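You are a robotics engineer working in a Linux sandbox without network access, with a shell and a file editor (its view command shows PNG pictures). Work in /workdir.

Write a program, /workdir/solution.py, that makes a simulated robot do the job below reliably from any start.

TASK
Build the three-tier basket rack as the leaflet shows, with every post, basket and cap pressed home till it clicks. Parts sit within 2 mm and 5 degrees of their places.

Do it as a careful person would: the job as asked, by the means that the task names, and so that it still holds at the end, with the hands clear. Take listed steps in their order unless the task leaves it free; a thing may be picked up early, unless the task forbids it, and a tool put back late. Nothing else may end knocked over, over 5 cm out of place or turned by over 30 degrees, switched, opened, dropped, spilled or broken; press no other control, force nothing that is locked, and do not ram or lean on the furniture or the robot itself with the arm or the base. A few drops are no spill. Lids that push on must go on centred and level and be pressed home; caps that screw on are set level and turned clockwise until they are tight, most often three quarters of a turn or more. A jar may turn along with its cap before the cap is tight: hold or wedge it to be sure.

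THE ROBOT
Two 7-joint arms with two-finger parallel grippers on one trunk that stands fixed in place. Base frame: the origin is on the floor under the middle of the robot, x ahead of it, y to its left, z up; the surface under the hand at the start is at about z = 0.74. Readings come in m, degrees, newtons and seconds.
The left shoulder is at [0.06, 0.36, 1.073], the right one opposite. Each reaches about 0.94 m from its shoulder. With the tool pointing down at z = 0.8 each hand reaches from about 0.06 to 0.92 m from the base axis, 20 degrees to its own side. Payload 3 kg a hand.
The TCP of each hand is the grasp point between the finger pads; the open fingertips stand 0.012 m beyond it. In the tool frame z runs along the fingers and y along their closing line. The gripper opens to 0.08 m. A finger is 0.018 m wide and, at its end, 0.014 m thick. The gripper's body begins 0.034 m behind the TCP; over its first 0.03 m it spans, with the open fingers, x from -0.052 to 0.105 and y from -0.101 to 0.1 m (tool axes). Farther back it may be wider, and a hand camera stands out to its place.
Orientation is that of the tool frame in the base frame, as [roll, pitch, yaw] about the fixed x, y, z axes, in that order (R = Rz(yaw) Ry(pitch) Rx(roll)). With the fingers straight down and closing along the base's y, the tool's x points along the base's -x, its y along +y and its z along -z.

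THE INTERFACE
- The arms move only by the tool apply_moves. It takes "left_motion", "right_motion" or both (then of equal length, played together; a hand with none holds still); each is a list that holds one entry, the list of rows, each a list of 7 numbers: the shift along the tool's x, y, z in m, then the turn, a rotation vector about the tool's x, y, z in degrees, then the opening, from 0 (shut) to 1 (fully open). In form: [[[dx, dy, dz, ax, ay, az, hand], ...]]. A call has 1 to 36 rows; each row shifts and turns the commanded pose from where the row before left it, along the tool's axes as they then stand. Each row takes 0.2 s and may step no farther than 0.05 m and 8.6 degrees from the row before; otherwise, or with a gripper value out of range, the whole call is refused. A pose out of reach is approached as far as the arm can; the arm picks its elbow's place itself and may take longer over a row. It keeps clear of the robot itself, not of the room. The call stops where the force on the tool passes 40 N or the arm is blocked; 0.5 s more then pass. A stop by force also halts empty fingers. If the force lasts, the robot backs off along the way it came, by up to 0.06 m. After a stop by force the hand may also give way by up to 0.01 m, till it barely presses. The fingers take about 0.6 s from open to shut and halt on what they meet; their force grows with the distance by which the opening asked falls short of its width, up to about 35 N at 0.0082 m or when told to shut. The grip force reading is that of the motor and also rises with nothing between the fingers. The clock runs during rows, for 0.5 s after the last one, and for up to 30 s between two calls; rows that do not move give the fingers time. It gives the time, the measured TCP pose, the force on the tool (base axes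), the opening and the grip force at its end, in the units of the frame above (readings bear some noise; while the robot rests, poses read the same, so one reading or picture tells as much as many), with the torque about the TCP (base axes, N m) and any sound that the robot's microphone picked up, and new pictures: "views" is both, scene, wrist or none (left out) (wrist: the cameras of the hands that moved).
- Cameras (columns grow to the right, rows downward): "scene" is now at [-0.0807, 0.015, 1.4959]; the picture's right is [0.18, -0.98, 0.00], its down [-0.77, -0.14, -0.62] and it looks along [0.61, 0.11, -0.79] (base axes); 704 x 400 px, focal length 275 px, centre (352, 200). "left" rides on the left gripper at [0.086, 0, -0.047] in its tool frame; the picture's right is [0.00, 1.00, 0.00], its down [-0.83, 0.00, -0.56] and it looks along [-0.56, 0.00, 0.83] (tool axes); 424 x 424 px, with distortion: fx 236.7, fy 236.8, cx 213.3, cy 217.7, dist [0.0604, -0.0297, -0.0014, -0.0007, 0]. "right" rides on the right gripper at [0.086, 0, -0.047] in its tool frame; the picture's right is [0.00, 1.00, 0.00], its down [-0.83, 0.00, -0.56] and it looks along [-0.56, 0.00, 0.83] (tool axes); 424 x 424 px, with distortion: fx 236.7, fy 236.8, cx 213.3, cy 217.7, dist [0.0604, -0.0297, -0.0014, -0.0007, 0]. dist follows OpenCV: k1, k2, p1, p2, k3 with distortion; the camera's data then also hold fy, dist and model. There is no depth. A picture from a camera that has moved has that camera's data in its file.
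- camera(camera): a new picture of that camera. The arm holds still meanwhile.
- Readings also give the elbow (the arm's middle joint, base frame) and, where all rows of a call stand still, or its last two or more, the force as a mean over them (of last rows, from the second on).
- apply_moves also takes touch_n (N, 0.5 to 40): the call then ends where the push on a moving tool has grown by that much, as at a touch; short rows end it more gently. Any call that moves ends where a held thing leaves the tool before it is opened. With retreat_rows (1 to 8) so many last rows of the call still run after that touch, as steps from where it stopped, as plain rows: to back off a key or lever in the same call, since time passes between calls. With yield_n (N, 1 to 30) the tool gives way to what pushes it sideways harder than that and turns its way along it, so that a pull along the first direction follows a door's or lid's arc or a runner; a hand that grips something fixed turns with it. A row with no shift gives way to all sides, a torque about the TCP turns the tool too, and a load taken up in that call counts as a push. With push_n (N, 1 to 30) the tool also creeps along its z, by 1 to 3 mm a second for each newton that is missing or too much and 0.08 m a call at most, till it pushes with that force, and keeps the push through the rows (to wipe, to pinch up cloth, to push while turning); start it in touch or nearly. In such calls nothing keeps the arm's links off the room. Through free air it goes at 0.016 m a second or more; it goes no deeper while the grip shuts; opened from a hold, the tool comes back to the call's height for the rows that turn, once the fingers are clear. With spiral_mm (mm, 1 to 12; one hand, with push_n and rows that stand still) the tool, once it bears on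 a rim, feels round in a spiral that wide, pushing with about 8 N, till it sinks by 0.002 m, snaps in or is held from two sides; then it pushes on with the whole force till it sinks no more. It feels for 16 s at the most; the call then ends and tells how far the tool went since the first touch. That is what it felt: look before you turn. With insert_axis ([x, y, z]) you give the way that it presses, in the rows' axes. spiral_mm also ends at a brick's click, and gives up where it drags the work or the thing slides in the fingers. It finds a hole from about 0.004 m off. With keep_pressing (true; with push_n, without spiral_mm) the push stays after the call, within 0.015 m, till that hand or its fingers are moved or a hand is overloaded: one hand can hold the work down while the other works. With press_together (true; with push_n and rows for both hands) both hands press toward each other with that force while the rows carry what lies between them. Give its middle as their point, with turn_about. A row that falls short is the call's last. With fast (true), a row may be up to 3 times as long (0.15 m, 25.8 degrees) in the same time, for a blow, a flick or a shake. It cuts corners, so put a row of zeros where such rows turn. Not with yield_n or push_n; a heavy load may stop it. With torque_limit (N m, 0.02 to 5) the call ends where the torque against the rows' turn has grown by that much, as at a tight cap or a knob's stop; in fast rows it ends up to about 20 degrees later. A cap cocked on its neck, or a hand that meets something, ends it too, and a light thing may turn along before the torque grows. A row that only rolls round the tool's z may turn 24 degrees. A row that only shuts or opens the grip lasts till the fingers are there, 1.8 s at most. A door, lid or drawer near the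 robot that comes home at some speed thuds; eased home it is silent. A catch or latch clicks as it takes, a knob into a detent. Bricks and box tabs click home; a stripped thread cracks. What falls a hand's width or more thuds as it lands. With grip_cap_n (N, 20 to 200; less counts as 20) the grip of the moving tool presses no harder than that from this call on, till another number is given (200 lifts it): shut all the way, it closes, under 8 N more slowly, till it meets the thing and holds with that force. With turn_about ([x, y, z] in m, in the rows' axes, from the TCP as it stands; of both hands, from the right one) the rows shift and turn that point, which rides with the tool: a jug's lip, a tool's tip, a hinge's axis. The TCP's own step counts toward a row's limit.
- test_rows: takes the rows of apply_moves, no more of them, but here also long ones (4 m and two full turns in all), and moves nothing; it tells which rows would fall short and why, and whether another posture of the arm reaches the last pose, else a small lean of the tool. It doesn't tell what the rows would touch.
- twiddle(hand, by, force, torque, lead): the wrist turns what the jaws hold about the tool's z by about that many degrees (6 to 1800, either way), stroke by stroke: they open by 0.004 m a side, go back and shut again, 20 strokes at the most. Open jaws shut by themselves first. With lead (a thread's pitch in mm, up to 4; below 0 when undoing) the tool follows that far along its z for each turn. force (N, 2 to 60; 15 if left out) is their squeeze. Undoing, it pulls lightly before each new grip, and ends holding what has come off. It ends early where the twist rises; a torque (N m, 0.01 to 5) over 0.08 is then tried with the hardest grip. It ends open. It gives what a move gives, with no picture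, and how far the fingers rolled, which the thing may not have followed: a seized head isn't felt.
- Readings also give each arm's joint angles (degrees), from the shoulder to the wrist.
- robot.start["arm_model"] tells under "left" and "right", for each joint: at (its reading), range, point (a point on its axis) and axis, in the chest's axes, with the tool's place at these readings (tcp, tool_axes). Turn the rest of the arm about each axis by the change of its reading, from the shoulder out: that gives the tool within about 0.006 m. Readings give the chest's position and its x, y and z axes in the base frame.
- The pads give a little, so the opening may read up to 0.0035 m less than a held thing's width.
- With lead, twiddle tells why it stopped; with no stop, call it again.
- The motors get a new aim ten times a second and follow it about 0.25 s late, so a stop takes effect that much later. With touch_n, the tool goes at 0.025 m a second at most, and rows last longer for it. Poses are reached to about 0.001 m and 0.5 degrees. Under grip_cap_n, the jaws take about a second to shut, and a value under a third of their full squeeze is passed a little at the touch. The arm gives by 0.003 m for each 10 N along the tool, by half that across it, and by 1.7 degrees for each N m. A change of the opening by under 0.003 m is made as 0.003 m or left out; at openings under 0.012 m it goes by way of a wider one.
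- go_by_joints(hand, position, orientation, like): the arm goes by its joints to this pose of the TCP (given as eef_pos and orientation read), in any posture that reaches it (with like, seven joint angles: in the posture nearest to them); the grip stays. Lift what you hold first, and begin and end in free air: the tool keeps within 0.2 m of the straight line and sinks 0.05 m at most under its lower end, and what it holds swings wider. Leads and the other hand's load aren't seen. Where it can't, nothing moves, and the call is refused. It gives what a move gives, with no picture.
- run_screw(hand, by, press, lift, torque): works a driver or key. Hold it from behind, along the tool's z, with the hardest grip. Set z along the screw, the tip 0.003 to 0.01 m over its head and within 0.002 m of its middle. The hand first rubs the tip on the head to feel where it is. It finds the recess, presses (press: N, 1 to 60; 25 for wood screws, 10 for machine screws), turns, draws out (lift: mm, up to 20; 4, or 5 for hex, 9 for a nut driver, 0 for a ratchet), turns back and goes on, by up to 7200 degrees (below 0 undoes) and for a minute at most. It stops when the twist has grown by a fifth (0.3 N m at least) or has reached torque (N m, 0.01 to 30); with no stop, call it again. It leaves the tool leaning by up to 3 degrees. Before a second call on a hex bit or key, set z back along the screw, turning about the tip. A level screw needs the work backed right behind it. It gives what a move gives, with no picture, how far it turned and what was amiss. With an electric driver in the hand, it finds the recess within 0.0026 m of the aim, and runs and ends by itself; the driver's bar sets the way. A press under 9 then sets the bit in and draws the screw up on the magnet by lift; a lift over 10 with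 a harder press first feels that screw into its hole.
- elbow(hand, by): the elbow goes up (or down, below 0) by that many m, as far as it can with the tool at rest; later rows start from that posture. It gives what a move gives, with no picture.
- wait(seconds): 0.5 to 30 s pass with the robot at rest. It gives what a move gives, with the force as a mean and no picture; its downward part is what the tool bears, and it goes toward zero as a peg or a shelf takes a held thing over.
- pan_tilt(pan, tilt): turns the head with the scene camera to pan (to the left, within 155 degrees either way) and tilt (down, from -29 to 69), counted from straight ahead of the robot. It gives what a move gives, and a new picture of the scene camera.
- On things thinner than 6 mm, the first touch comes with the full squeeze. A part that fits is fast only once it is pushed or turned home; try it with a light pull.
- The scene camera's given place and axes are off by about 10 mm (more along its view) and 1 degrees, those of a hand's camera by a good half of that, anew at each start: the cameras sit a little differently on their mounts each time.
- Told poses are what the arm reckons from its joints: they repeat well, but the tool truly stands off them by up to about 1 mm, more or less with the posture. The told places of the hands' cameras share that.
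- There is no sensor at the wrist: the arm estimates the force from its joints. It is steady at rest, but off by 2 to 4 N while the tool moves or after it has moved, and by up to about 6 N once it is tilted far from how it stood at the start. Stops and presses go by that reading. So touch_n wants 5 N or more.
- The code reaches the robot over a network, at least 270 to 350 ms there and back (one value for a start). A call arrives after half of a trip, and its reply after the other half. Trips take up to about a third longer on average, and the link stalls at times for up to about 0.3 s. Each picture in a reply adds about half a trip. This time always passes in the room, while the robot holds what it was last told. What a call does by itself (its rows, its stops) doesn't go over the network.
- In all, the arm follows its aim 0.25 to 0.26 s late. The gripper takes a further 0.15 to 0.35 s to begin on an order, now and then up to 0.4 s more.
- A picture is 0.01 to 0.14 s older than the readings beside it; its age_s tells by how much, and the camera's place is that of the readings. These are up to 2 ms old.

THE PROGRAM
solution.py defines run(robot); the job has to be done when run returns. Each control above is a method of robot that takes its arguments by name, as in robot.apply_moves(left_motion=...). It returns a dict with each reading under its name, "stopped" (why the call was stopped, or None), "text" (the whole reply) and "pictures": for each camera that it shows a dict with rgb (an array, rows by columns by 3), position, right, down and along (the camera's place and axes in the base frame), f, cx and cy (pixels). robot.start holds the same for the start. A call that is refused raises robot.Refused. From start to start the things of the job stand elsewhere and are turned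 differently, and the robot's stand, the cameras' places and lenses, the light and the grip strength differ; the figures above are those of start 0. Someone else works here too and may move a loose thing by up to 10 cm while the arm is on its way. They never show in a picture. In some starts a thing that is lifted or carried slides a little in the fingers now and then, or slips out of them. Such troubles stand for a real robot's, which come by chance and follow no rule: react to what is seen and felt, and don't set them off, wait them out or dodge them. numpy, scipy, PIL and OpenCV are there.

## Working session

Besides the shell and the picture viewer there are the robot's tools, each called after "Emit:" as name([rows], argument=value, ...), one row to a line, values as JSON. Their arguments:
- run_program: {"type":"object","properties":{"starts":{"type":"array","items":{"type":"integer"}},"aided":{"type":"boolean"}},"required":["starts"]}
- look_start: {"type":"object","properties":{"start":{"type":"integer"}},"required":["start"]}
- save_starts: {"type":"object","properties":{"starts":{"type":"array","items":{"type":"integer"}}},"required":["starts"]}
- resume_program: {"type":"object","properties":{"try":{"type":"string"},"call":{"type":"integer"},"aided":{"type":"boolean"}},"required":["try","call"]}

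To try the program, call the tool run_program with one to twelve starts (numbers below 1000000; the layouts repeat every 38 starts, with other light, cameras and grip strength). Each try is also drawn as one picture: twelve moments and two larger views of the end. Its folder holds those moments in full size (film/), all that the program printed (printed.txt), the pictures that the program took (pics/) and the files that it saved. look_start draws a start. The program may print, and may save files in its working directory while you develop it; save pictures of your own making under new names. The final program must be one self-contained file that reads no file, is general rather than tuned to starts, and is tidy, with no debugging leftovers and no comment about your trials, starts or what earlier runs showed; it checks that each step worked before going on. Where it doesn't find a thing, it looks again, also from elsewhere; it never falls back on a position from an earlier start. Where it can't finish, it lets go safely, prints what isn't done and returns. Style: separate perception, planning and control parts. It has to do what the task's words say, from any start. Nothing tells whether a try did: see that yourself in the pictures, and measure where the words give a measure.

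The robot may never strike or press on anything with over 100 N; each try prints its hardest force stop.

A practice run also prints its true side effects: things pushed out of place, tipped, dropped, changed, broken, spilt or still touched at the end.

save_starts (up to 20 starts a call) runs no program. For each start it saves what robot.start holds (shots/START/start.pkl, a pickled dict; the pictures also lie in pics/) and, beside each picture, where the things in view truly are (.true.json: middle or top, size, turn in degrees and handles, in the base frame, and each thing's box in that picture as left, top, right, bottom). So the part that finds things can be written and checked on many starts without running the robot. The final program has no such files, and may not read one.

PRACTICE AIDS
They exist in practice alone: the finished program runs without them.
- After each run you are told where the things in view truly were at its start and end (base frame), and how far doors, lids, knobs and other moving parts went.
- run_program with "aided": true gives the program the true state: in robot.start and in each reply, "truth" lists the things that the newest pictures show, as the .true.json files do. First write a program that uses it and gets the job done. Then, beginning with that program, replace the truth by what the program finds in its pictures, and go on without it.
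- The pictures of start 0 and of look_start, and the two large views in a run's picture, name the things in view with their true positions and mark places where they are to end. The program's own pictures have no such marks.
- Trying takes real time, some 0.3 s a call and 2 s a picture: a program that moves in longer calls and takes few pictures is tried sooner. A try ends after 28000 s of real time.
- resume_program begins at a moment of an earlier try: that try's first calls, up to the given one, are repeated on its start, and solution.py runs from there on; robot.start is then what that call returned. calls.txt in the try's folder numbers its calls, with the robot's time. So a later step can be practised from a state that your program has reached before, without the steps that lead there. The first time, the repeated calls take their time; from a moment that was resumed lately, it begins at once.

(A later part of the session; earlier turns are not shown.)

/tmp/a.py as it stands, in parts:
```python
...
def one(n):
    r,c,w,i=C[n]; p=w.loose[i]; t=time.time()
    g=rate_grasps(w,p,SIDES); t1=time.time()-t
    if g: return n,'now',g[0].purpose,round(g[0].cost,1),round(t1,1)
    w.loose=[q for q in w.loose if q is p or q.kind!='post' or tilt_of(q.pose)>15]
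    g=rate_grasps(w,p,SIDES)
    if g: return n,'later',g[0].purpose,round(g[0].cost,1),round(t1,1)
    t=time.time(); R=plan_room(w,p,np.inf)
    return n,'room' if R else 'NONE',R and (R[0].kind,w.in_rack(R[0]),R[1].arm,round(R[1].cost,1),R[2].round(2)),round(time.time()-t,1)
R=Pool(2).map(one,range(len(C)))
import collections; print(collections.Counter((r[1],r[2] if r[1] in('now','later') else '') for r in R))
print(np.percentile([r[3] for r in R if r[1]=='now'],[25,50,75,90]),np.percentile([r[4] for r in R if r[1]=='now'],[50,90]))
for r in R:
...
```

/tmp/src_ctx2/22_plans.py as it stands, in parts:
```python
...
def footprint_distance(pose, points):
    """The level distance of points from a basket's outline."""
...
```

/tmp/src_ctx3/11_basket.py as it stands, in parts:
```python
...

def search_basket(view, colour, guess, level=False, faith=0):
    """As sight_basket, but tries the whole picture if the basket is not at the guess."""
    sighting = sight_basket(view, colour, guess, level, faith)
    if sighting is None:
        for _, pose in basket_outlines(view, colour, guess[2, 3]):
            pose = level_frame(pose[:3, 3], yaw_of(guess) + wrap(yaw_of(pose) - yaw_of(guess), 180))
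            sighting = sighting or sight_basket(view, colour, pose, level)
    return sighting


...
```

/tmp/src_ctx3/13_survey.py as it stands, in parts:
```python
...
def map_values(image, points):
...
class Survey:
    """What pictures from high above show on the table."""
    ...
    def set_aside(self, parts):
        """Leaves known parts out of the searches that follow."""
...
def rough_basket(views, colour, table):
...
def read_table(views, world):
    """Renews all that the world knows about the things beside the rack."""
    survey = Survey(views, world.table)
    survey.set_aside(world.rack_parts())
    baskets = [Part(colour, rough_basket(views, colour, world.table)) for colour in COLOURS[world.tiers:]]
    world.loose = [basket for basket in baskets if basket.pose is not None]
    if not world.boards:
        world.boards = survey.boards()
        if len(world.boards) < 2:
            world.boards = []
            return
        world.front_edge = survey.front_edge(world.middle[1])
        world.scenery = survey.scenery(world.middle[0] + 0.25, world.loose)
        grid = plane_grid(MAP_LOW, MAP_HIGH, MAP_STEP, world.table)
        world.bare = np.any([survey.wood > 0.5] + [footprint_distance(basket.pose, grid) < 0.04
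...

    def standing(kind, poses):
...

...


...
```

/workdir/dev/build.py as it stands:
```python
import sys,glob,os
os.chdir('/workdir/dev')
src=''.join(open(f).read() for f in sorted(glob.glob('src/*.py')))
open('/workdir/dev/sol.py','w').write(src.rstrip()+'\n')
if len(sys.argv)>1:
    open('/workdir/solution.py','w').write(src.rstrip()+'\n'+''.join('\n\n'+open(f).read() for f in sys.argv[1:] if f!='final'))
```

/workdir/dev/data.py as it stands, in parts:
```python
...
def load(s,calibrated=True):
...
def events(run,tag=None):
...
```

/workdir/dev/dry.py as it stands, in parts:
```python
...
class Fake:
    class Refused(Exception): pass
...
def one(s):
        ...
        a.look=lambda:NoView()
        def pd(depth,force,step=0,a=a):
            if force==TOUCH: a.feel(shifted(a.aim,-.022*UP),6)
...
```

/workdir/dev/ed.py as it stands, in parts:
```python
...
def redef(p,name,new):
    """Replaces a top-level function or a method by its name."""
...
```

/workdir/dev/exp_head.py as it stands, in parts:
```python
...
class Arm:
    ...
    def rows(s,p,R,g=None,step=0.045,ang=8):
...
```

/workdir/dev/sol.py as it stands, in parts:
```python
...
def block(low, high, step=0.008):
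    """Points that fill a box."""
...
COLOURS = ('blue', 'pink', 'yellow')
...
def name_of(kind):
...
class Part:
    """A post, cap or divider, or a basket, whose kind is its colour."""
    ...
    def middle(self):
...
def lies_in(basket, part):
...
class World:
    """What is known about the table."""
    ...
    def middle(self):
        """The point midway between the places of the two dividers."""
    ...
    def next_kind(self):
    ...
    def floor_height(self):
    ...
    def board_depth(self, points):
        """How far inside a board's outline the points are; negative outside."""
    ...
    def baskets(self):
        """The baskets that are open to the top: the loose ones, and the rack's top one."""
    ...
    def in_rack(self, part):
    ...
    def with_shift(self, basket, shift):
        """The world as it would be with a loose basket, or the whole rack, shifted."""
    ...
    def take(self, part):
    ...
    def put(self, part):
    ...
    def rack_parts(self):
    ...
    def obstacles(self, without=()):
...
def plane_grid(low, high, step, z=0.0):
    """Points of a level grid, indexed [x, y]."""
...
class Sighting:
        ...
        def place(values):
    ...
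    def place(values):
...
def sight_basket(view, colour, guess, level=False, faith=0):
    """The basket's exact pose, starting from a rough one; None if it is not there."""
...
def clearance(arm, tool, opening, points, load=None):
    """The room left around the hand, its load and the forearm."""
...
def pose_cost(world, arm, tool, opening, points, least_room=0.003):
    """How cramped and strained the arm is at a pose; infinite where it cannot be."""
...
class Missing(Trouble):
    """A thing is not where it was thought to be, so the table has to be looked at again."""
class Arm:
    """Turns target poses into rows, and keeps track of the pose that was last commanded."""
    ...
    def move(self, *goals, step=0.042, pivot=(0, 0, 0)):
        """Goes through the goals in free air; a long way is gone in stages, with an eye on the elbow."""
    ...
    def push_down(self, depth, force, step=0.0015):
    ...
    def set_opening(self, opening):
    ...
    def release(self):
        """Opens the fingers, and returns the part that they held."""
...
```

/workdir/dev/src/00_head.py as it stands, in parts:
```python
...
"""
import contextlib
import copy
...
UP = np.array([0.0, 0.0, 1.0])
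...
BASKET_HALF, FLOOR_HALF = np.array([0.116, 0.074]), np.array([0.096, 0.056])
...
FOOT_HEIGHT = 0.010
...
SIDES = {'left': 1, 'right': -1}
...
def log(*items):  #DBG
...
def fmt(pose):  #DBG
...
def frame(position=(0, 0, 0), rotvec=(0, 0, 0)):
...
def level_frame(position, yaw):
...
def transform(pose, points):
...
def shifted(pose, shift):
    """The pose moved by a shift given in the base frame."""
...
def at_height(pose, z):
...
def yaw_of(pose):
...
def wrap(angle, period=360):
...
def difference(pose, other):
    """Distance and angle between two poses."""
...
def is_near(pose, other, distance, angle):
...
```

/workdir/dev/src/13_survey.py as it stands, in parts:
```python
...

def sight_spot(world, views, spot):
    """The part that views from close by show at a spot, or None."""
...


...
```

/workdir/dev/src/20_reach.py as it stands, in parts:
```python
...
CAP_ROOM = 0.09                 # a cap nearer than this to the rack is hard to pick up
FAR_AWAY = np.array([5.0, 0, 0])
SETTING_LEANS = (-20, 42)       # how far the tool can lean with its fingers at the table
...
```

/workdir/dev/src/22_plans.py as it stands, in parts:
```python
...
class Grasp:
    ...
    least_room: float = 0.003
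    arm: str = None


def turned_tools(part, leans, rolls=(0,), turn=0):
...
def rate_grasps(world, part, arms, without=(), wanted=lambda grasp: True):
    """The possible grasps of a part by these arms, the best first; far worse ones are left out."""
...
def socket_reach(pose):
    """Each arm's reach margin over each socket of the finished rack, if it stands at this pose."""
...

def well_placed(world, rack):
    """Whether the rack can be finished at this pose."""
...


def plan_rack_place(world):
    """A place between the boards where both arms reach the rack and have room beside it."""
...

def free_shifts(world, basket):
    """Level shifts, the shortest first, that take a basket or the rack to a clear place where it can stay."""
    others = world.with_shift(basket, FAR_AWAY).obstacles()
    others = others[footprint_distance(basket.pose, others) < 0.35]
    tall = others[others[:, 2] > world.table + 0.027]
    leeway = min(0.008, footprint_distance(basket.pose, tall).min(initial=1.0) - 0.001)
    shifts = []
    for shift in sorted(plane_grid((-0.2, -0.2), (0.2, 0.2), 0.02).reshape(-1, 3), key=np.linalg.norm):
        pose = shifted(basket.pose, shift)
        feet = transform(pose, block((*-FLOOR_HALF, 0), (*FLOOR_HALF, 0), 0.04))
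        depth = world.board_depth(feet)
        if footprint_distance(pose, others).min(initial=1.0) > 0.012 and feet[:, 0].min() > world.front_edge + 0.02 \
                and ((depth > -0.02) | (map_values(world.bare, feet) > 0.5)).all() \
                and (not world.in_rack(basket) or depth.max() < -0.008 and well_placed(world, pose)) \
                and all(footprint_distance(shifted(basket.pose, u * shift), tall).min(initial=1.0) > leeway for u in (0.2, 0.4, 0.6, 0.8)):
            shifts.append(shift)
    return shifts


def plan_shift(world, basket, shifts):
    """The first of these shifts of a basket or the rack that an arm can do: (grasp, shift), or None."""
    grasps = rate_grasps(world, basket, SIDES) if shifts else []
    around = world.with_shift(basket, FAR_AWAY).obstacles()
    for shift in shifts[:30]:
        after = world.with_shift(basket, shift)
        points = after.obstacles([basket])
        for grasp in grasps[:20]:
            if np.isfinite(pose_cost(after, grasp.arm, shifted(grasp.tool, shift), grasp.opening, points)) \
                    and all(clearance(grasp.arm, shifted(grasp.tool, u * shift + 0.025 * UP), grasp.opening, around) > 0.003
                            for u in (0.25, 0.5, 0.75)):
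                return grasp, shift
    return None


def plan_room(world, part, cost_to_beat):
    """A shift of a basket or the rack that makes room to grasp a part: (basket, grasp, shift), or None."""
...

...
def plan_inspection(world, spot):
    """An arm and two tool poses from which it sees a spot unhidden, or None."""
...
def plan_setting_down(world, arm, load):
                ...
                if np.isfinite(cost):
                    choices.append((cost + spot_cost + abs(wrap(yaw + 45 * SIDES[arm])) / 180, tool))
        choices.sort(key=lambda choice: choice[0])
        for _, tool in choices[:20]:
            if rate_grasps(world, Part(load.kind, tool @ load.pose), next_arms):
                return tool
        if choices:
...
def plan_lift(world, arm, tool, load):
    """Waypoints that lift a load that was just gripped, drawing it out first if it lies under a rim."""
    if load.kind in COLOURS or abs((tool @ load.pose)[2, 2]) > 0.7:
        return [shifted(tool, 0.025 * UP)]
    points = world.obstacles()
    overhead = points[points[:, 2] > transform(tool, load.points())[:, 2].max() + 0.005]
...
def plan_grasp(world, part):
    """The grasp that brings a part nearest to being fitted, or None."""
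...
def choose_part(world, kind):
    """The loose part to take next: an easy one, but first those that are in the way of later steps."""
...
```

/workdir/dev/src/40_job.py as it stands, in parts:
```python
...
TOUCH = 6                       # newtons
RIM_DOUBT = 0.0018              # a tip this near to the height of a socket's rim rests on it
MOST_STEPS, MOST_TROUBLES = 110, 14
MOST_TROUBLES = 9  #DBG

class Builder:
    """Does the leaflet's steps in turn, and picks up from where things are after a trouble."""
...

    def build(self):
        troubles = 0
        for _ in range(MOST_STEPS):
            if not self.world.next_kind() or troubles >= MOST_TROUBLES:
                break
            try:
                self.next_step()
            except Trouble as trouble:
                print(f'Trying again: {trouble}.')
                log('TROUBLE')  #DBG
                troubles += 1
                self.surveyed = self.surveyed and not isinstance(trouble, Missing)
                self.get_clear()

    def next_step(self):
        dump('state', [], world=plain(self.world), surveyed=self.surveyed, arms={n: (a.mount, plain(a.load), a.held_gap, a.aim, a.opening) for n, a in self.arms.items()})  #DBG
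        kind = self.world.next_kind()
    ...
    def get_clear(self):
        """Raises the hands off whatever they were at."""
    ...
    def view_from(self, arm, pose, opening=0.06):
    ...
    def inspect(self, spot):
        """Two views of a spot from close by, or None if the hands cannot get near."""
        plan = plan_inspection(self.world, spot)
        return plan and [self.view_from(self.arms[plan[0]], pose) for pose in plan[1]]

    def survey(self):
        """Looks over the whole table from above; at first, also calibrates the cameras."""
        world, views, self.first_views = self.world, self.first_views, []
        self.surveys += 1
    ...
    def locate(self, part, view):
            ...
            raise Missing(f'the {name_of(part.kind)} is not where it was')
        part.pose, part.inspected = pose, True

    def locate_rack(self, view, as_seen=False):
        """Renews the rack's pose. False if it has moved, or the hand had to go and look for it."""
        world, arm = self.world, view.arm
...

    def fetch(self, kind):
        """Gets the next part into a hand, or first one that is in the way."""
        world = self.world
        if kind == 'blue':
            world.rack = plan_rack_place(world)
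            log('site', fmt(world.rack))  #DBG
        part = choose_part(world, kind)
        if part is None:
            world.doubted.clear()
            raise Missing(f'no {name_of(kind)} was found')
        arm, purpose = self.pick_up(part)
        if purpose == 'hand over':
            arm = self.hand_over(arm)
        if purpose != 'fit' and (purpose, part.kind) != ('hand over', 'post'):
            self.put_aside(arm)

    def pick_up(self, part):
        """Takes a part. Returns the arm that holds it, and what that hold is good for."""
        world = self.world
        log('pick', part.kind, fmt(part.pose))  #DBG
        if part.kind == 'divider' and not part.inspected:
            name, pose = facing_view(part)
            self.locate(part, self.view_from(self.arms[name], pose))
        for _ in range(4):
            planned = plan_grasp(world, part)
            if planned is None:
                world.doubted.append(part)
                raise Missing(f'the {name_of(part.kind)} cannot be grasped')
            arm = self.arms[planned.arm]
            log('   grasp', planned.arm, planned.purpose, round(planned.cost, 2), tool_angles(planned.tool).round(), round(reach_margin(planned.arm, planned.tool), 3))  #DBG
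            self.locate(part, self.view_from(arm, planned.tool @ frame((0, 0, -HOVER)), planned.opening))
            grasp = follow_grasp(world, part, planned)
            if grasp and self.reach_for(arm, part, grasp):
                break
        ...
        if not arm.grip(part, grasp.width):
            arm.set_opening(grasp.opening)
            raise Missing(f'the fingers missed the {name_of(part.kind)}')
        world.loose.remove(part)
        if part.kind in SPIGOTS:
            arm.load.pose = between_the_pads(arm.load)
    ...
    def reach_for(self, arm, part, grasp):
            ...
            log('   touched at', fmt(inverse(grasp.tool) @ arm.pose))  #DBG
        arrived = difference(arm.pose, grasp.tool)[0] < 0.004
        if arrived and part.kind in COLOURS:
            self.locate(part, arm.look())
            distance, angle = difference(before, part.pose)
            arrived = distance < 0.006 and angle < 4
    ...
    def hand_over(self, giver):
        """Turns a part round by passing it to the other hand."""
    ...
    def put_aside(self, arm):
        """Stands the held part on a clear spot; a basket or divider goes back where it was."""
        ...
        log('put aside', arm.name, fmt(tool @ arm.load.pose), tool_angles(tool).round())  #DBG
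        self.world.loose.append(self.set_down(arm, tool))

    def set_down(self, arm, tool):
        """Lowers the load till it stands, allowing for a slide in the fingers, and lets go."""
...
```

View /tmp/m1.png

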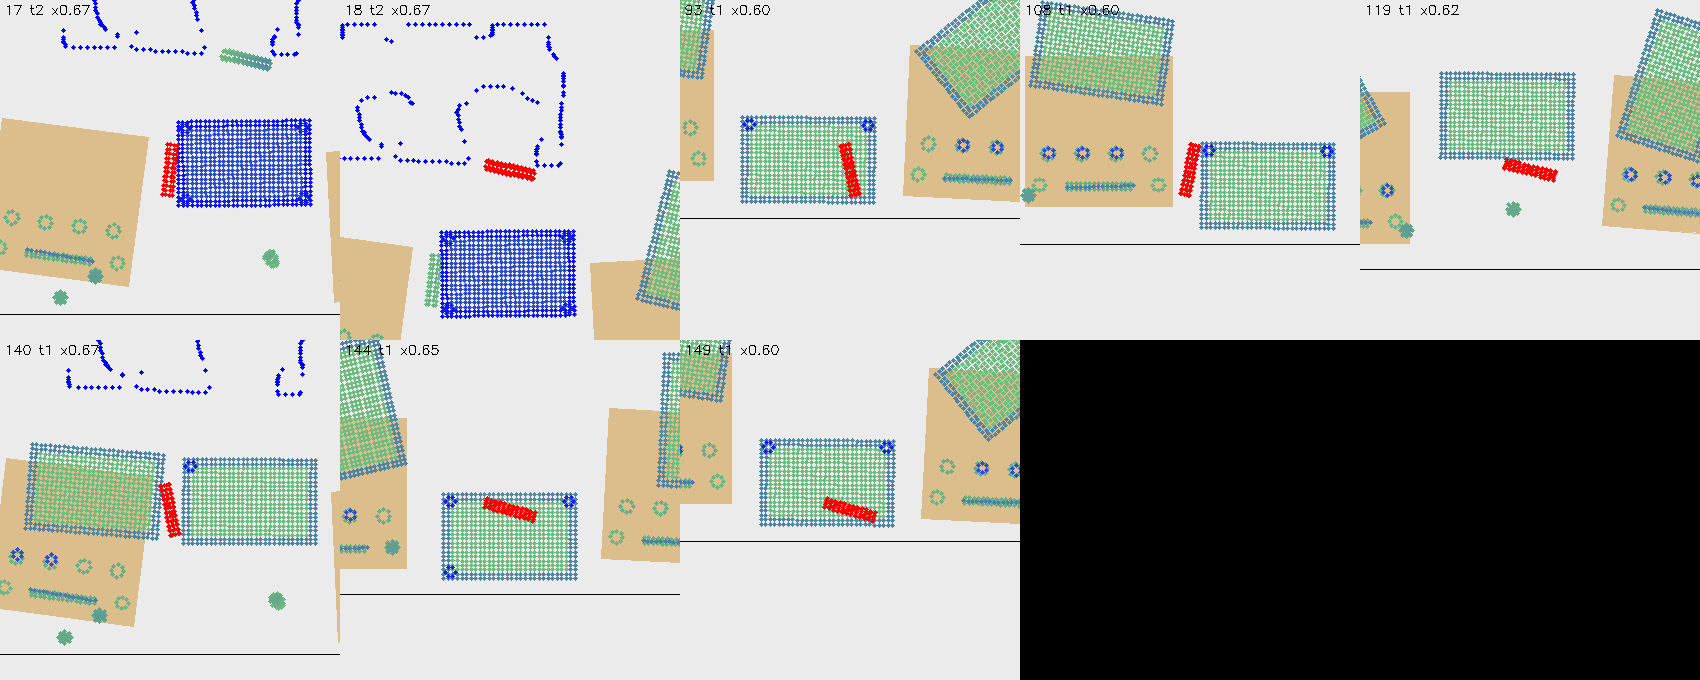

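```bash
cd /workdir/dev; ./pe <<'EOF'
redef('22_plans.py','free_shifts','''
def free_shifts(world, basket):
    """Level shifts, the shortest first, that take a basket or the rack past everything to a clear place."""
    others = world.with_shift(basket, FAR_AWAY).obstacles()
    others = others[footprint_distance(basket.pose, others) < 0.35]
    tall = others[others[:, 2] > world.table + SHIFT_HEIGHT - 0.005]
    leeway = min(0.008, footprint_distance(basket.pose, tall).min(initial=1.0) - 0.001)

    def is_free(shift):
        pose = shifted(basket.pose, shift)
        floor = transform(pose, block((*-FLOOR_HALF, 0), (*FLOOR_HALF, 0), 0.04))
        depth = world.board_depth(floor)
        return (footprint_distance(pose, others).min(initial=1.0) > 0.012 and floor[:, 0].min() > world.front_edge + 0.02
                and ((depth > -0.02) | (map_values(world.bare, floor) > 0.5)).all()
                and not (world.in_rack(basket) and depth.max() > -0.008)
                and all(footprint_distance(shifted(basket.pose, u * shift), tall).min(initial=1.0) > leeway
                        for u in (0.2, 0.4, 0.6, 0.8)))

    return sorted(filter(is_free, plane_grid((-0.2, -0.2), (0.2, 0.2), 0.02).reshape(-1, 3)),
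                  key=lambda shift: np.linalg.norm(shift * [1, 1 + world.in_rack(basket), 0])
                  + 0.2 * (world.in_rack(basket) and not well_placed(world, shifted(basket.pose, shift))))
''')
redef('22_plans.py','plan_shift','''
def plan_shift(world, basket, shifts):
    """The grasp for the first of these shifts of a basket or the rack that an arm can do, or None."""
    grasps = rate_grasps(world, basket, SIDES) if shifts else []
    around = world.with_shift(basket, FAR_AWAY).obstacles()
    for shift in shifts[:30]:
        after = world.with_shift(basket, shift)
        points = after.obstacles([basket])
        for grasp in grasps[:20]:
            if np.isfinite(pose_cost(after, grasp.arm, shifted(grasp.tool, shift), grasp.opening, points)) \\
                    and all(clearance(grasp.arm, shifted(grasp.tool, u * shift + SHIFT_HEIGHT * UP), grasp.opening, around) > 0.003
                            for u in (0.25, 0.5, 0.75)):
                return replace(grasp, shift=shift)
    return None
''')
sub('22_plans.py',"""    arm: str = None
""","""    arm: str = None
    shift: np.ndarray = None                            # where a basket that is in the way is to go
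""")
redef('22_plans.py','plan_room','''
def plan_room(world, part):
    """A basket or the rack, and a shift of it that is worth it to get at a part; or None."""
    cost_to_beat = min((grasp.cost for grasp in rate_grasps(world, part, SIDES)), default=np.inf)
    near = [basket for basket in world.baskets() if basket.kind != part.kind and not lies_in(basket, part)
            and footprint_distance(basket.pose, part.points()).min() < 0.12 and cost_to_beat > SHIFT_COST + 2]
    shifts = {basket: free_shifts(world, basket) for basket in near}
    choices = []
    for blockers in [*itertools.combinations(near, 1), *itertools.combinations(near, 2)]:
        cleared = functools.reduce(lambda before, basket: before.with_shift(basket, FAR_AWAY), blockers, world)
        choices += [(grasp.cost + SHIFT_COST * len(blockers), grasp, blockers) for grasp in rate_grasps(cleared, part, SIDES)[:60:4]]
    for cost, wanted, blockers in sorted(choices, key=lambda choice: choice[0]):
        if cost > cost_to_beat:
            break
        plans = []
        for basket in blockers:
            bulk = world.bulk(basket)
            helpful = [shift for shift in shifts[basket] if clearance(wanted.arm, wanted.tool, wanted.opening, bulk + shift) > 0.012]
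            plans.append(plan_shift(world, basket, helpful))
        if all(plans) and np.linalg.norm(plans[0].shift) > 0.01:
            return blockers[0], plans[0].shift
    return None


def plan_rack_return(world):
    """A shift that brings a badly placed rack to where it can be finished, or None."""
    if not world.tiers or well_placed(world, world.rack):
        return None
    top = world.baskets()[-1]
    grasp = plan_shift(world, top, [shift for shift in free_shifts(world, top) if well_placed(world, shifted(world.rack, shift), 0.015)])
    return grasp and (top, grasp.shift)
''')
redef('22_plans.py','well_placed','''
def well_placed(world, rack, margin=0.0):
    """Whether the rack can be finished at this pose."""
    base = at_height(rack, world.table + FOOT_HEIGHT)
    return min(socket_reach(base).max(1).min(), base[0, 3] - 0.335, 0.12 - abs(base[1, 3] - world.middle[1])) > margin
''')
sub('20_reach.py',"FAR_AWAY =","SHIFT_HEIGHT = 0.035            # how high a basket is lifted to be moved out of the way\nSHIFT_COST = 10\nFAR_AWAY =")
sub('22_plans.py',"""    if load.kind in COLOURS or abs((tool @ load.pose)[2, 2]) > 0.7:
        return [shifted(tool, 0.025 * UP)]
""","""    if load.kind in COLOURS or abs((tool @ load.pose)[2, 2]) > 0.7:
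        return [shifted(tool, (SHIFT_HEIGHT if load.kind in COLOURS else 0.025) * UP)]
""")
redef('40_job.py','fetch','''
    def fetch(self, kind):
        """Gets the next part into a hand, or first one that is in the way."""
        world = self.world
        if kind == 'blue':
            world.rack = plan_rack_place(world)
            log('site', fmt(world.rack))  #DBG
        self.shift_basket(plan_rack_return(world))
        part = choose_part(world, kind)
        if part is None:
            world.doubted.clear()
            raise Missing(f'no {name_of(kind)} was found')
        for _ in range(2):
            if not self.shift_basket(plan_room(world, part)):
                break
        arm, purpose = self.pick_up(part, plan_grasp)
        if purpose == 'hand over':
            arm = self.hand_over(arm)
        if purpose != 'fit' and (purpose, part.kind) != ('hand over', 'post'):
            self.put_aside(arm)

    def shift_basket(self, plan):
        """Moves a loose basket or the whole rack over the table, if that is the plan. True if so."""
        if plan:
            basket, shift = plan
            log('shift', basket.kind, shift)  #DBG
            arm, _ = self.pick_up(basket, lambda world, part: plan_shift(world, part, [shift]))
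            arm.move(shifted(arm.aim, shift), step=0.02)
            arm.push_down(SHIFT_HEIGHT + 0.012, TOUCH, step=0.002)
            self.world.put(arm.release())
            arm.move(arm.aim @ frame((0, 0, -0.06)), step=0.02)
        return bool(plan)
''')
sub('40_job.py','''    def pick_up(self, part):
        """Takes a part. Returns the arm that holds it, and what that hold is good for."""''','''    def pick_up(self, part, planner):
        """Takes a part by the planner's grasp. Returns the arm, and what its hold is good for."""''')
sub('40_job.py',"planned = plan_grasp(world, part)","planned = planner(world, part)")
sub('40_job.py',"""            arm.set_opening(grasp.opening)
            raise Missing(f'the fingers missed the {name_of(part.kind)}')
        world.loose.remove(part)
""","""            world.failed.append(grasp.tool)
            arm.set_opening(grasp.opening)
            raise Missing(f'the fingers missed the {name_of(part.kind)}')
        world.take(part)
""")
sub('40_job.py',"""        arrived = difference(arm.pose, grasp.tool)[0] < 0.004
        if arrived and part.kind in COLOURS:""","""        arrived = difference(arm.pose, grasp.tool)[0] < 0.004
        if not arrived:
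            self.world.failed.append(grasp.tool)
        elif part.kind in COLOURS:""")
sub('40_job.py',"self.world.loose.append(self.set_down(arm, tool))","self.world.put(self.set_down(arm, tool))")
sub('40_job.py',"""        part.pose, part.inspected = pose, True
""","""        part.pose, part.inspected = pose, True
        if self.world.in_rack(part):
            self.world.put(part)
""")
sub('40_job.py',"""        plan = plan_inspection(self.world, spot)
        return plan and [self.view_from(self.arms[plan[0]], pose) for pose in plan[1]]
""","""        plan = plan_inspection(self.world, spot)
        views = plan and [self.view_from(self.arms[plan[0]], pose) for pose in plan[1]]
        if views:
            refine_baskets(self.world, views, spot)
        return views
""")
sub('13_survey.py','''def sight_spot(''','''def refine_baskets(world, views, spot):
    """Makes the poses of the loose baskets near a spot exact, as far as the views show them."""
    for basket, view in itertools.product(world.loose, views):
        if basket.kind in COLOURS and not basket.inspected and footprint_distance(basket.pose, spot) < 0.1:
            sighting = sight_basket(view, basket.kind, basket.pose)
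            if sighting and is_near(sighting.pose, basket.pose, 0.025, 10):
                log('   refined', basket.kind, fmt(basket.pose), fmt(sighting.pose))  #DBG
                basket.pose, basket.inspected = sighting.pose, True


def sight_spot(''')
# setting down
sub('22_plans.py',"""                    choices.append((cost + spot_cost + abs(wrap(yaw + 45 * SIDES[arm])) / 180, tool))""",
"""                    rolls_off = abs((tool @ load.pose)[1, 2]) * (load.kind == 'post')
                    choices.append((cost + spot_cost + abs(wrap(yaw + 45 * SIDES[arm])) / 180 + 3 * rolls_off, tool))""")
sub('22_plans.py',"""            if rate_grasps(world, Part(load.kind, tool @ load.pose), next_arms):
""","""            if rate_grasps(world, Part(load.kind, tool @ load.pose), next_arms,
                           wanted=lambda grasp: load.kind != 'post' or grasp.purpose != 'set down' and grasp.cost < 2):
""")
sub('40_job.py',"MOST_STEPS, MOST_TROUBLES = 110, 14\nMOST_TROUBLES = 9  #DBG","MOST_STEPS, MOST_TROUBLES = 160, 12             # the latter without a part being fitted\nMOST_TROUBLES = 7  #DBG")
redef('40_job.py','build','''
    def build(self):
        troubles = collections.Counter()
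        for _ in range(MOST_STEPS):
            left_to_do = len(self.world.left_to_do())
            if not left_to_do or troubles[left_to_do] >= MOST_TROUBLES:
                break
            try:
                self.next_step()
            except Trouble as trouble:
                print(f'Trying again: {trouble}.')
                log('TROUBLE', trouble)  #DBG
                troubles[left_to_do] += 1
                self.surveyed = self.surveyed and not isinstance(trouble, Missing)
                self.get_clear()
''')
sub('00_head.py',"import contextlib","import collections\nimport contextlib")
EOF
sed -i 's/R=plan_room(w,p,np.inf)/R=plan_room(w,p)/; s/R and (R\[0\].kind,w.in_rack(R\[0\]),R\[1\].arm,round(R\[1\].cost,1),R\[2\].round(2))/R and (R[0].kind,w.in_rack(R[0]),R[1].round(2))/' /tmp/a.py; ./py -W ignore /tmp/a.py
cat > /tmp/b.py <<'EOF'
from data import *
for run in sorted(os.listdir('/workdir/runs')):
    if run[:3] in('034',):
        for e in [e for e in events(run,'survey') if e.world.tiers][::4]:
            w=e.world; t=time.time(); p=rough_basket(e.views,COLOURS[w.tiers-1],w.floor_height()-FOOT_HEIGHT)
            print(run[9:],w.tiers,len(w.filled),None if p is None else (((p-w.rack)[:2,3]*1e3).round(),round(wrap(yaw_of(p)-yaw_of(w.rack),180))),well_placed(w,w.rack),end='; ')
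EOF
./py -W ignore /tmp/b.py
```

```text
Counter({('now', 'set down'): 71, ('now', 'hand over'): 53, ('room', ''): 12, ('NONE', ''): 5, ('later', 'set down'): 5, ('later', 'hand over'): 5})
[ 2.925  6.1   10.6   13.44 ] [0.5 1. ]
(17, 'NONE', None, 1.2)
(18, 'NONE', None, 1.6)
(40, 'room', ('blue', True, array([ 0.2 , -0.06,  0.  ])), 2.2)
(41, 'room', ('pink', True, array([ 0.18, -0.06,  0.  ])), 1.0)
(47, 'room', ('blue', True, array([ 0.14, -0.  ,  0.  ])), 1.0)
(72, 'room', ('pink', False, array([0.08, 0.1 , 0.  ])), 2.7)
(93, 'NONE', None, 0.9)
(108, 'room', ('blue', True, array([ 0.18, -0.  ,  0.  ])), 2.2)
(109, 'room', ('pink', False, array([-0.  ,  0.12,  0.  ])), 3.1)
(112, 'room', ('pink', True, array([ 0.1, -0. ,  0. ])), 2.0)
(116, 'room', ('blue', True, array([-0.06, -0.02,  0.  ])), 2.3)
(119, 'room', ('blue', True, array([ 0.12, -0.  ,  0.  ])), 1.2)
(131, 'room', ('pink', True, array([ 0.16, -0.  ,  0.  ])), 1.6)
(140, 'room', ('pink', False, array([0.02, 0.1 , 0.  ])), 2.8)
(144, 'NONE', None, 0.9)
(148, 'room', ('blue', True, array([ 0.2, -0. ,  0. ])), 1.7)
(149, 'NONE', None, 0.8)
106 1 3 (array([ 0., -4.]), 0) True; 106 2 3 (array([-3.,  0.]), 0) True; 76 1 0 (array([ 2., -4.]), 0) True; 76 1 0 (array([ 3., -2.]), 0) True; 78 2 1 (array([-5.,  1.]), 0) True; 79 1 1 (array([ 4., -0.]), 0) True; 79 2 0 (array([-1.,  0.]), 1) True; 81 2 2 (array([-3.,  0.]), 1) True; 81 2 3 (array([-1., -1.]), 0) True; 84 1 0 (array([-1., -2.]), 0) True; 84 2 1 (array([ 0., -1.]), 0) True; 85 1 0 (array([ 6., -2.]), 0) True; 85 1 0 (array([ 7., -2.]), 1) True; 88 1 1 (array([ 5., -1.]), 0) True; 88 2 2 (array([ 0., -0.]), -1) True; 91 1 0 (array([-0., -9.]), -1) True; 91 2 2 (array([-3., -0.]), 1) True; 96 1 2 (array([2., 2.]), 0) True; 
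```

```bash
cd /workdir/dev; ./pe <<'EOF'
redef('22_plans.py','plan_room','''
def plan_room(world, part):
    """A basket or the rack, and a shift of it that is worth it to get at a part; or None."""
    cost_to_beat = min((grasp.cost for grasp in rate_grasps(world, part, SIDES)), default=np.inf)
    near = [basket for basket in world.baskets() if basket.kind != part.kind and not lies_in(basket, part)
            and footprint_distance(basket.pose, part.points()).min() < 0.12 and cost_to_beat > SHIFT_COST + 2]
    shifts, bulks = ({basket: make(world, basket) for basket in near} for make in (free_shifts, World.bulk))

    def helpful(basket, wanted):
        return list(itertools.islice((shift for shift in shifts[basket] if clearance(
            wanted.arm, wanted.tool, wanted.opening, bulks[basket] + shift) > 0.012), 6))

    choices = []
    for blockers in [*itertools.combinations(near, 1), *itertools.combinations(near, 2)]:
        cleared = functools.reduce(lambda before, basket: before.with_shift(basket, FAR_AWAY), blockers, world)
        for wanted in rate_grasps(cleared, part, SIDES)[::8]:
            moves = [(basket, helpful(basket, wanted)) for basket in blockers]
            if all(options and np.linalg.norm(options[0]) > 0.01 for _, options in moves):
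                choices.append((wanted.cost + sum(shift_cost(world, basket, options[0]) for basket, options in moves), moves))
    for cost, moves in sorted(choices, key=lambda choice: choice[0]):
        plans = [cost < cost_to_beat and plan_shift(world, *move) for move in moves]
        if all(plans):
            return moves[0][0], plans[0].shift
    return None
''')
sub('22_plans.py','''    return sorted(filter(is_free, plane_grid((-0.2, -0.2), (0.2, 0.2), 0.02).reshape(-1, 3)),
                  key=lambda shift: np.linalg.norm(shift * [1, 1 + world.in_rack(basket), 0])
                  + 0.2 * (world.in_rack(basket) and not well_placed(world, shifted(basket.pose, shift))))
''','''    return sorted(filter(is_free, plane_grid((-0.2, -0.2), (0.2, 0.2), 0.02).reshape(-1, 3)),
                  key=lambda shift: shift_cost(world, basket, shift))
''')
sub('22_plans.py','''def free_shifts(''','''def shift_cost(world, basket, shift):
    awkward = world.in_rack(basket) * (40 * abs(shift[1]) + 4 * (not well_placed(world, shifted(basket.pose, shift))))
    return SHIFT_COST + 20 * np.linalg.norm(shift) + awkward


def free_shifts(''')
sub('22_plans.py',"Level shifts, the shortest first,","Level shifts, the best first,")
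sub('20_reach.py',"SHIFT_COST = 10","SHIFT_COST = 8")
sub('13_survey.py',"""    survey = Survey(views, world.table)
    survey.set_aside(world.rack_parts())
""","""    if world.tiers:
        top = rough_basket(views, COLOURS[world.tiers - 1], world.floor_height() - FOOT_HEIGHT)
        if top is not None and not is_near(turned_like(top, world.rack), world.rack, 0.018, 6):
            world.rack = turned_like(top, world.rack)
    survey = Survey(views, world.table)
    survey.set_aside(world.rack_parts())
""")
sub('11_basket.py',"""            pose = level_frame(pose[:3, 3], yaw_of(guess) + wrap(yaw_of(pose) - yaw_of(guess), 180))
            sighting = sighting or sight_basket(view, colour, pose, level)
""","""            sighting = sighting or sight_basket(view, colour, turned_like(pose, guess), level)
""")
sub('11_basket.py','''def search_basket(''','''def turned_like(pose, other):
    """A level basket's pose, taken the way round that is nearer to the other pose."""
    return level_frame(pose[:3, 3], yaw_of(other) + wrap(yaw_of(pose) - yaw_of(other), 180))


def search_basket(''')
EOF
./py -W ignore /tmp/a.py; sed -n 60,100p dry.py
```

```text
Counter({('now', 'set down'): 71, ('now', 'hand over'): 53, ('room', ''): 12, ('NONE', ''): 5, ('later', 'set down'): 5, ('later', 'hand over'): 5})
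[ 2.925  6.1   10.6   13.44 ] [0.5 1. ]
(17, 'NONE', None, 1.3)
(18, 'NONE', None, 1.7)
(40, 'room', ('blue', True, array([ 0.2 , -0.06,  0.  ])), 2.4)
(41, 'room', ('pink', True, array([ 0.14, -0.06,  0.  ])), 1.7)
(47, 'room', ('blue', True, array([ 0.06, -0.  ,  0.  ])), 1.1)
(72, 'room', ('pink', False, array([0.08, 0.1 , 0.  ])), 2.9)
(93, 'NONE', None, 0.9)
(108, 'room', ('blue', True, array([ 0.18, -0.  ,  0.  ])), 2.4)
(109, 'room', ('pink', False, array([-0.  ,  0.12,  0.  ])), 3.6)
(112, 'room', ('pink', True, array([ 0.1, -0. ,  0. ])), 3.1)
(116, 'room', ('blue', True, array([-0.04, -0.04,  0.  ])), 3.0)
(119, 'room', ('blue', True, array([ 0.12, -0.  ,  0.  ])), 1.3)
(131, 'room', ('pink', True, array([ 0.08, -0.  ,  0.  ])), 2.4)
(140, 'room', ('pink', False, array([0.02, 0.1 , 0.  ])), 3.7)
(144, 'NONE', None, 1.0)
(148, 'room', ('blue', True, array([ 0.2, -0. ,  0. ])), 2.2)
(149, 'NONE', None, 0.9)
        def grip(part,width,a=a): R.w[a.name]=width; return Arm.grip(a,part,width)
        a.grip=grip
        def rel(a=a):
            p=Arm.release(a); R.w[a.name]=0
            if p.kind=='cap' and tilt_of(p.pose)<35: p.pose=frame((*p.middle[:2],B.world.ground(p.middle)))
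            return p
        a.release=rel
    def locate(part,views): part.inspected=True
    B.locate=locate; B.take_stock=lambda:setattr(B,"surveyed",True); B.locate_rack=lambda v,as_seen=False:True; B.between_ribs=lambda a,s:True; B.feel_for_socket=lambda a,h,m:Builder.feel_for_socket(B,a,h,m)+.005; B.locate_load=lambda a,v:None
    def survey(): B.surveyed=True
    B.survey=survey
    f=io.StringIO(); t=time.time()
    with contextlib.redirect_stdout(f):
        try: B.build(); B.finish()
        except Exception: print(traceback.format_exc()[-700:])
    L=open('log.txt').read()
    return f"{s} left {len(B.world.left_to_do())} sim {R.t:.0f} aside {L.count('put aside')} ho {L.count('hand over')} rim {RIM(L)} {' | '.join('%s %.3f %s'%(k,*v) for k,v in worst.items() if v[0]<(.029 if k=='arms' else .007))} {sorted(set(f.getvalue().splitlines()))[:3] if 'File' not in f.getvalue() else f.getvalue()}"
if __name__=='__main__':
    for r in Pool(2).imap(one,[int(a) for a in sys.argv[1:]] or range(38)): print(r,flush=True)
```

```bash
cd /workdir/runs; ls 032_start72 032_start72/film | head -30; grep -A14 "left the tool" 032_start72/log.txt | cut -c1-170; cat 032_start72/printed.txt | head; cd ../dev; sed -n '/^def basket_mask/,/^def search_basket/p' src/11_basket.py
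```

```text
032_start72:
calls.txt
events.pkl
film
film.png
log.txt
pics
printed.txt
solution.py

032_start72/film:
00_0s.png
01_36s.png
02_70s.png
03_98s.png
04_140s.png
05_199s.png
06_286s.png
07_398s.png
08_544s.png
09_638s.png
10_746s.png
11_869s.png
  622    STOP stopped in row 6 (right hand): the held thing left the tool; the commanded pose is now the measured one (836.6 -266.2 1049.0 | -168.1 -0.3 -46.0) 0.0
  622 TROUBLE
  648    elbow left 0.07 -> 0.03
  661    posts [0.28, 0.19, 0.43, 0.08]
  661    small [0.85, 0.74, 0.63, 0.59, 0.57, 0.55, 0.46, 0.28, 0.23]
  661 survey {'post': 1, 'cap': 3, 'divider': 2, 'blue': 0, 'pink': 0, 'yellow': 1} table 0.7399 edge 0.549
  661 pick yellow (837.0 -299.4 749.9 | 0.0 0.0 128.2)
  661    grasp right fit 0.0 [128.   0.  12.] 0.093
  672    elbow right 0.06 -> 0.03
  672    locate yellow (837.0 -299.4 749.9 | 0.0 0.0 128.2) -> (836.6 -299.0 752.0 | 0.2 0.3 128.5)
  676    locate yellow (836.6 -299.0 752.0 | 0.2 0.3 128.5) -> (819.4 -277.7 752.1 | 0.2 0.1 128.7)
  678    grasp right fit 0.0 [129.   0.  12.] 0.109
  680    locate yellow (819.4 -277.7 752.1 | 0.2 0.1 128.7) -> (836.5 -299.4 752.1 | 0.2 0.1 128.6)
  685    locate yellow (836.5 -299.4 752.1 | 0.2 0.1 128.6) -> (846.6 -289.9 751.9 | 0.1 0.1 128.6)
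  687    grasp right fit 0.0 [129.   0.  12.] 0.083
Trying again: the yellow basket does not stay in place.
Trying again: the yellow basket slipped out of the fingers.
Trying again: the yellow basket does not stay in place.
Trying again: the yellow basket does not stay in place.
Trying again: the yellow basket does not stay in place.
Not done: yellow, cap, cap, cap, cap, divider, divider.
def basket_mask(view, colour):
    mask = view.coloured(colour) * view.clear
    mask = cv2.morphologyEx(mask.astype(np.uint8), cv2.MORPH_CLOSE, np.ones((7, 7)))
    return ndimage.binary_fill_holes(mask).astype(np.float32)


def overlap(view, mask, pose):
    """Intersection over union of a mask and a basket's silhouette, where the view is clear."""
    model = view.silhouette(transform(pose, BASKET_HULL)) * view.clear
    shared = float(np.vdot(model, mask))
    return shared / max(model.sum() + mask.sum() - shared, 1.0)


def basket_outlines(view, colour, floor_z):
    """Rough poses of coloured patches that have a basket's outline, as (quality, pose)."""
    labels, count = ndimage.label(basket_mask(view, colour))
    found = []
    for label in np.flatnonzero(np.bincount(labels.ravel(), minlength=2)[1:] > 1200) + 1:
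        mask = (labels == label).astype(np.float32)
        points = view.on_plane(np.argwhere(mask)[::7, ::-1], floor_z + 0.035)
        (x, y), (first, second), angle = cv2.minAreaRect(points[:, :2].astype(np.float32) * 1000)
        if not 100 < max(first, second) < 340:
            continue

        def place(values):
            return level_frame((values[0] / 500, values[1] / 500, floor_z), values[2])

        starts = [np.array([x / 2, y / 2, angle + turn]) for turn in (0, 90)]
        fits = [minimize(lambda values: -overlap(view, mask, place(values)), start,
                         method='Nelder-Mead',
                         options={'initial_simplex': np.vstack([start, start + 6 * np.eye(3)]),
                                  'xatol': 0.5, 'fatol': 0.003, 'maxfev': 70})
                for start in starts]
        best = min(fits, key=lambda fit: fit.fun)
        seen = view.sees(transform(place(best.x), np.vstack([SOCKETS, HOLES[::12]]))).mean()
        found.append((-best.fun - 0.3 * (1 - seen), place(best.x)))
    return sorted((item for item in found if item[0] > 0.7), key=lambda item: -item[0])


def hole_centres(view, colour, pose):
    """Centres of hole-like spots, in the floor plane of a basket at this rough pose."""
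    step = 0.00075
    grid = plane_grid((-0.12, -0.085), (0.12, 0.085), step)
    pixels = view.project(transform(pose, grid))
    tint = sample_pixels(view.tint(colour), pixels)
    response = blur(tint, 0.0055 / step) - blur(tint, 0.00225 / step)
    usable = cv2.erode(sample_pixels(view.clear, pixels), np.ones((15, 15)), borderValue=0) > 0.99
    inside = sample_pixels(basket_mask(view, colour), pixels) > 0.5
    spots = peaks(response, 11, 0.008)
    spots = spots[(usable & inside)[tuple(spots.T)]]
    if len(spots) < 12:
        return np.zeros((0, 2))
    strength = response[tuple(spots.T)]
    i, j = spots[strength > 0.3 * np.median(strength[:40])].T
    middle = response[i, j]
    offsets = [0.5 * (a - b) / np.minimum(a + b - 2 * middle, -1e-9) for a, b in
               ((response[i - 1, j], response[i + 1, j]), (response[i, j - 1], response[i, j + 1]))]
    return grid[i, j, :2] + step * np.column_stack(offsets)


def grow_lattice(points, seed):
    """Numbers the points that lie on one square lattice with the seed: (chosen, indices)."""
    scaled = (points - seed) / HOLE_PITCH
    lifted = np.column_stack([scaled, np.ones(len(scaled))])
    index = scaled
    for radius in (1.5, 2.5, 3.5, 5, 8, 13, 13):
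        nearest = np.round(index)
        chosen = (np.linalg.norm(index - nearest, axis=1) < (0.3 if radius < 3 else 0.2)) \
            & (np.linalg.norm(nearest, axis=1) < radius)
        if chosen.sum() < 5 or np.linalg.matrix_rank(lifted[chosen], 0.5) < 3:
            return np.zeros(len(points), bool), nearest
        warp = cv2.findHomography(scaled[chosen], nearest[chosen])[0] if chosen.sum() > 24 else None
        if warp is None:
            index = lifted @ np.linalg.lstsq(lifted[chosen], nearest[chosen], rcond=None)[0]
        else:
            index = cv2.perspectiveTransform(scaled[None], warp)[0]
    return chosen, nearest


def holes_in_sight(view, pose, holes):
    """Which holes neither the basket's walls nor the fingers hide."""
    toward = transform(inverse(pose), view.position) - holes
    at_rim = holes + toward * (0.041 / np.maximum(toward[:, 2:], 1e-3))
    return (np.abs(at_rim[:, :2]) < [0.099, 0.057]).all(1) & view.sees(transform(pose, holes))


def solve_pose(view, pose, holes, pixels, level=False):
    """The pose near the given one that puts the holes on their pixels, and the misses."""
    if level:
        pose = level_frame(pose[:3, 3], yaw_of(pose))

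    def place(values):
        return pose @ frame(values[:3], (0, 0, values[3]) if level else values[3:])

    fit = least_squares(lambda values: (view.project(transform(place(values), holes)) - pixels).ravel(),
                        np.zeros(4 if level else 6), loss='cauchy', f_scale=0.6, x_scale=1e-3,
                        max_nfev=25)
    return place(fit.x), np.linalg.norm(fit.fun.reshape(-1, 2), axis=1)


def match_floor(view, colour, pose, expected, faith):
    """Matches the floor's holes near a rough pose.

    The outline tells which hole is which; a match at the expected pose counts `faith` holes more.
    """
    points = hole_centres(view, colour, pose)
    if len(points) < 16:
        return None
    crowd = np.array([len(near) for near in cKDTree(points).query_ball_point(points, 0.03)])
    seeds = points[np.argsort(np.linalg.norm(points, axis=1) * 100 - crowd)[:5]]
    (chosen, index), seed = max(((grow_lattice(points, seed), seed) for seed in seeds),
                                key=lambda item: item[0][0].sum())
    if chosen.sum() < 16:
        return None
    index = index[chosen] + np.round(seed / HOLE_PITCH - [0, 0.5]) + [0, 0.5]
    pixels = view.project(transform(pose, np.pad(points[chosen], ((0, 0), (0, 1)))))
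    holes = np.pad(index * HOLE_PITCH, ((0, 0), (0, 1)))
    pose, misses = solve_pose(view, pose, holes, pixels)
    trust = 1 / (1 + (misses / (3 * np.median(misses))) ** 4)
    mask = basket_mask(view, colour)
    mask *= cv2.dilate(view.silhouette(transform(pose, BASKET_HULL)), np.ones((61, 61)))
    choices = []
    for offset in itertools.product(range(-2, 3), repeat=2):
        moved = pose @ frame((*(offset * HOLE_PITCH), 0))
        same = np.abs((index - offset)[:, None] - HOLE_INDEX).sum(2) < 0.1
        missed = (holes_in_sight(view, moved, HOLES) & ~same.any(0)).sum()
        in_solid_middle = (np.abs(index - offset) < 0.6).all(1)
        stray = transform(moved @ inverse(expected), view.tool[:3, 3]) - view.tool[:3, 3]
        score = (trust @ (same.any(1) - 4.0 * in_solid_middle) - missed + 200 * overlap(view, mask, moved)
                 + faith * (np.linalg.norm(stray @ expected[:3, :2]) < 0.004))
        choices.append((score, moved, same, missed))
    global CHOICES; CHOICES = choices  #DBG
    _, pose, same, missed = max(choices, key=lambda choice: choice[0])
    spot, hole = np.nonzero(same & holes_in_sight(view, pose, HOLES))
    if len(spot) < max(16, 0.8 * missed) or overlap(view, mask, pose) < 0.55 - 0.003 * faith:
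        return None
    return Sighting(view, pose, HOLES[hole], pixels[spot])


def sight_basket(view, colour, guess, level=False, faith=0):
    """The basket's exact pose, starting from a rough one; None if it is not there."""
    sighting = match_floor(view, colour, guess, guess, faith)
    sighting = sighting and match_floor(view, colour, sighting.pose, guess, faith)
    if sighting is None:
        return None
    sighting.pose, misses = solve_pose(view, sighting.pose, sighting.holes, sighting.pixels, level)
    return sighting if np.median(misses) < 1.2 or level else None


def turned_like(pose, other):
    """A level basket's pose, taken the way round that is nearer to the other pose."""
    return level_frame(pose[:3, 3], yaw_of(other) + wrap(yaw_of(pose) - yaw_of(other), 180))


def search_basket(view, colour, guess, level=False, faith=0):
```

```bash
cd /workdir/dev; cat > inject.py <<'EOF'
HAZARD, DROP_MOST, STOP_AT = {'blue': .03, 'pink': .06, 'yellow': .06, 'post': .006}, {'blue': 1, 'pink': 2, 'yellow': 2, 'post': 2}, 'cap'
class Dropper:
    """Practice only: lets a carried part go at a random row of a free move."""
    def __init__(s, robot): s.robot = robot; s.arm = None; s.n = collections.Counter(); s.rng = np.random.default_rng(int(robot.start['pictures']['left']['rgb'].sum()) % 100000)
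    def __getattr__(s, k): return getattr(s.robot, k)
    def apply_moves(s, **k):
        key = next(x for x in k if x.endswith('_motion')); rows = k[key][0]; load = s.arm and s.arm.load
        if not load or s.n[load.kind] >= DROP_MOST.get(load.kind, 0): return s.robot.apply_moves(**k)
        hits = [i for i, r in enumerate(rows) if np.linalg.norm(r[:3]) + np.linalg.norm(r[3:6]) / 200 > .015 and s.rng.random() < HAZARD[load.kind]]
        if not hits: return s.robot.apply_moves(**k)
        at = max(0, hits[0] - 2); rows = rows[:at + 4]; s.n[load.kind] += 1
        for r in rows[at:]: r[6] = s.arm.held_gap / .08 + (.2 if load.kind in COLOURS else .1)
        s.robot.apply_moves(**{key: [rows]}); s.robot.apply_moves(**{key: [[[0] * 6 + rows[-1][6:]] * 4]}); r = s.robot.apply_moves(**{key: [[[0] * 7] * 3]})
        log('INJECT', load.kind, np.round(r[key[:-7] + '_eef_pos'], 3)); r['stopped'] = 'injected drop'; return r
_move, _run, _step = Arm.move, run, Builder.next_step
def move(self, *a, **k):
    self.robot.arm = self
    try: _move(self, *a, **k)
    finally: self.robot.arm = None
def step(self):
    if STOP_AT and self.world.next_kind() == STOP_AT: raise self.arms['left'].robot.Refused('stop')
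    _step(self)
Arm.move, Builder.next_step = move, step
def run(robot): _run(Dropper(robot))
EOF
sed -i 's/MOST_TROUBLES = 7  #DBG/MOST_TROUBLES = 5  #DBG/' src/40_job.py; sed -i 's/def pd(depth,force,step=0,a=a):/def pd(depth,force,step=0,a=a):/' dry.py; time ./py -W ignore dry.py 4 23 30 34 7 19; python3 build.py /workdir/dev/inject.py
```

```text
4 left 0 sim 673 aside 4 ho 0 rim 0 reach 0.004 right t=624 divider []
23 left 0 sim 621 aside 2 ho 0 rim 0 room 0.003 left t=208 pink | reach 0.006 right t=368 yellow []
30 left 0 sim 587 aside 1 ho 0 rim 0 reach 0.006 right t=319 yellow []
34 left 0 sim 694 aside 3 ho 2 rim 1 reach -0.071 left t=20 blue []
7 left 0 sim 625 aside 3 ho 0 rim 0 room 0.003 right t=43 post []
19 left 0 sim 655 aside 3 ho 2 rim 0 room 0.003 right t=171 pink | reach -0.071 left t=473 cap []
real	0m59.709s
user	1m42.403s
sys	0m0.262s
```

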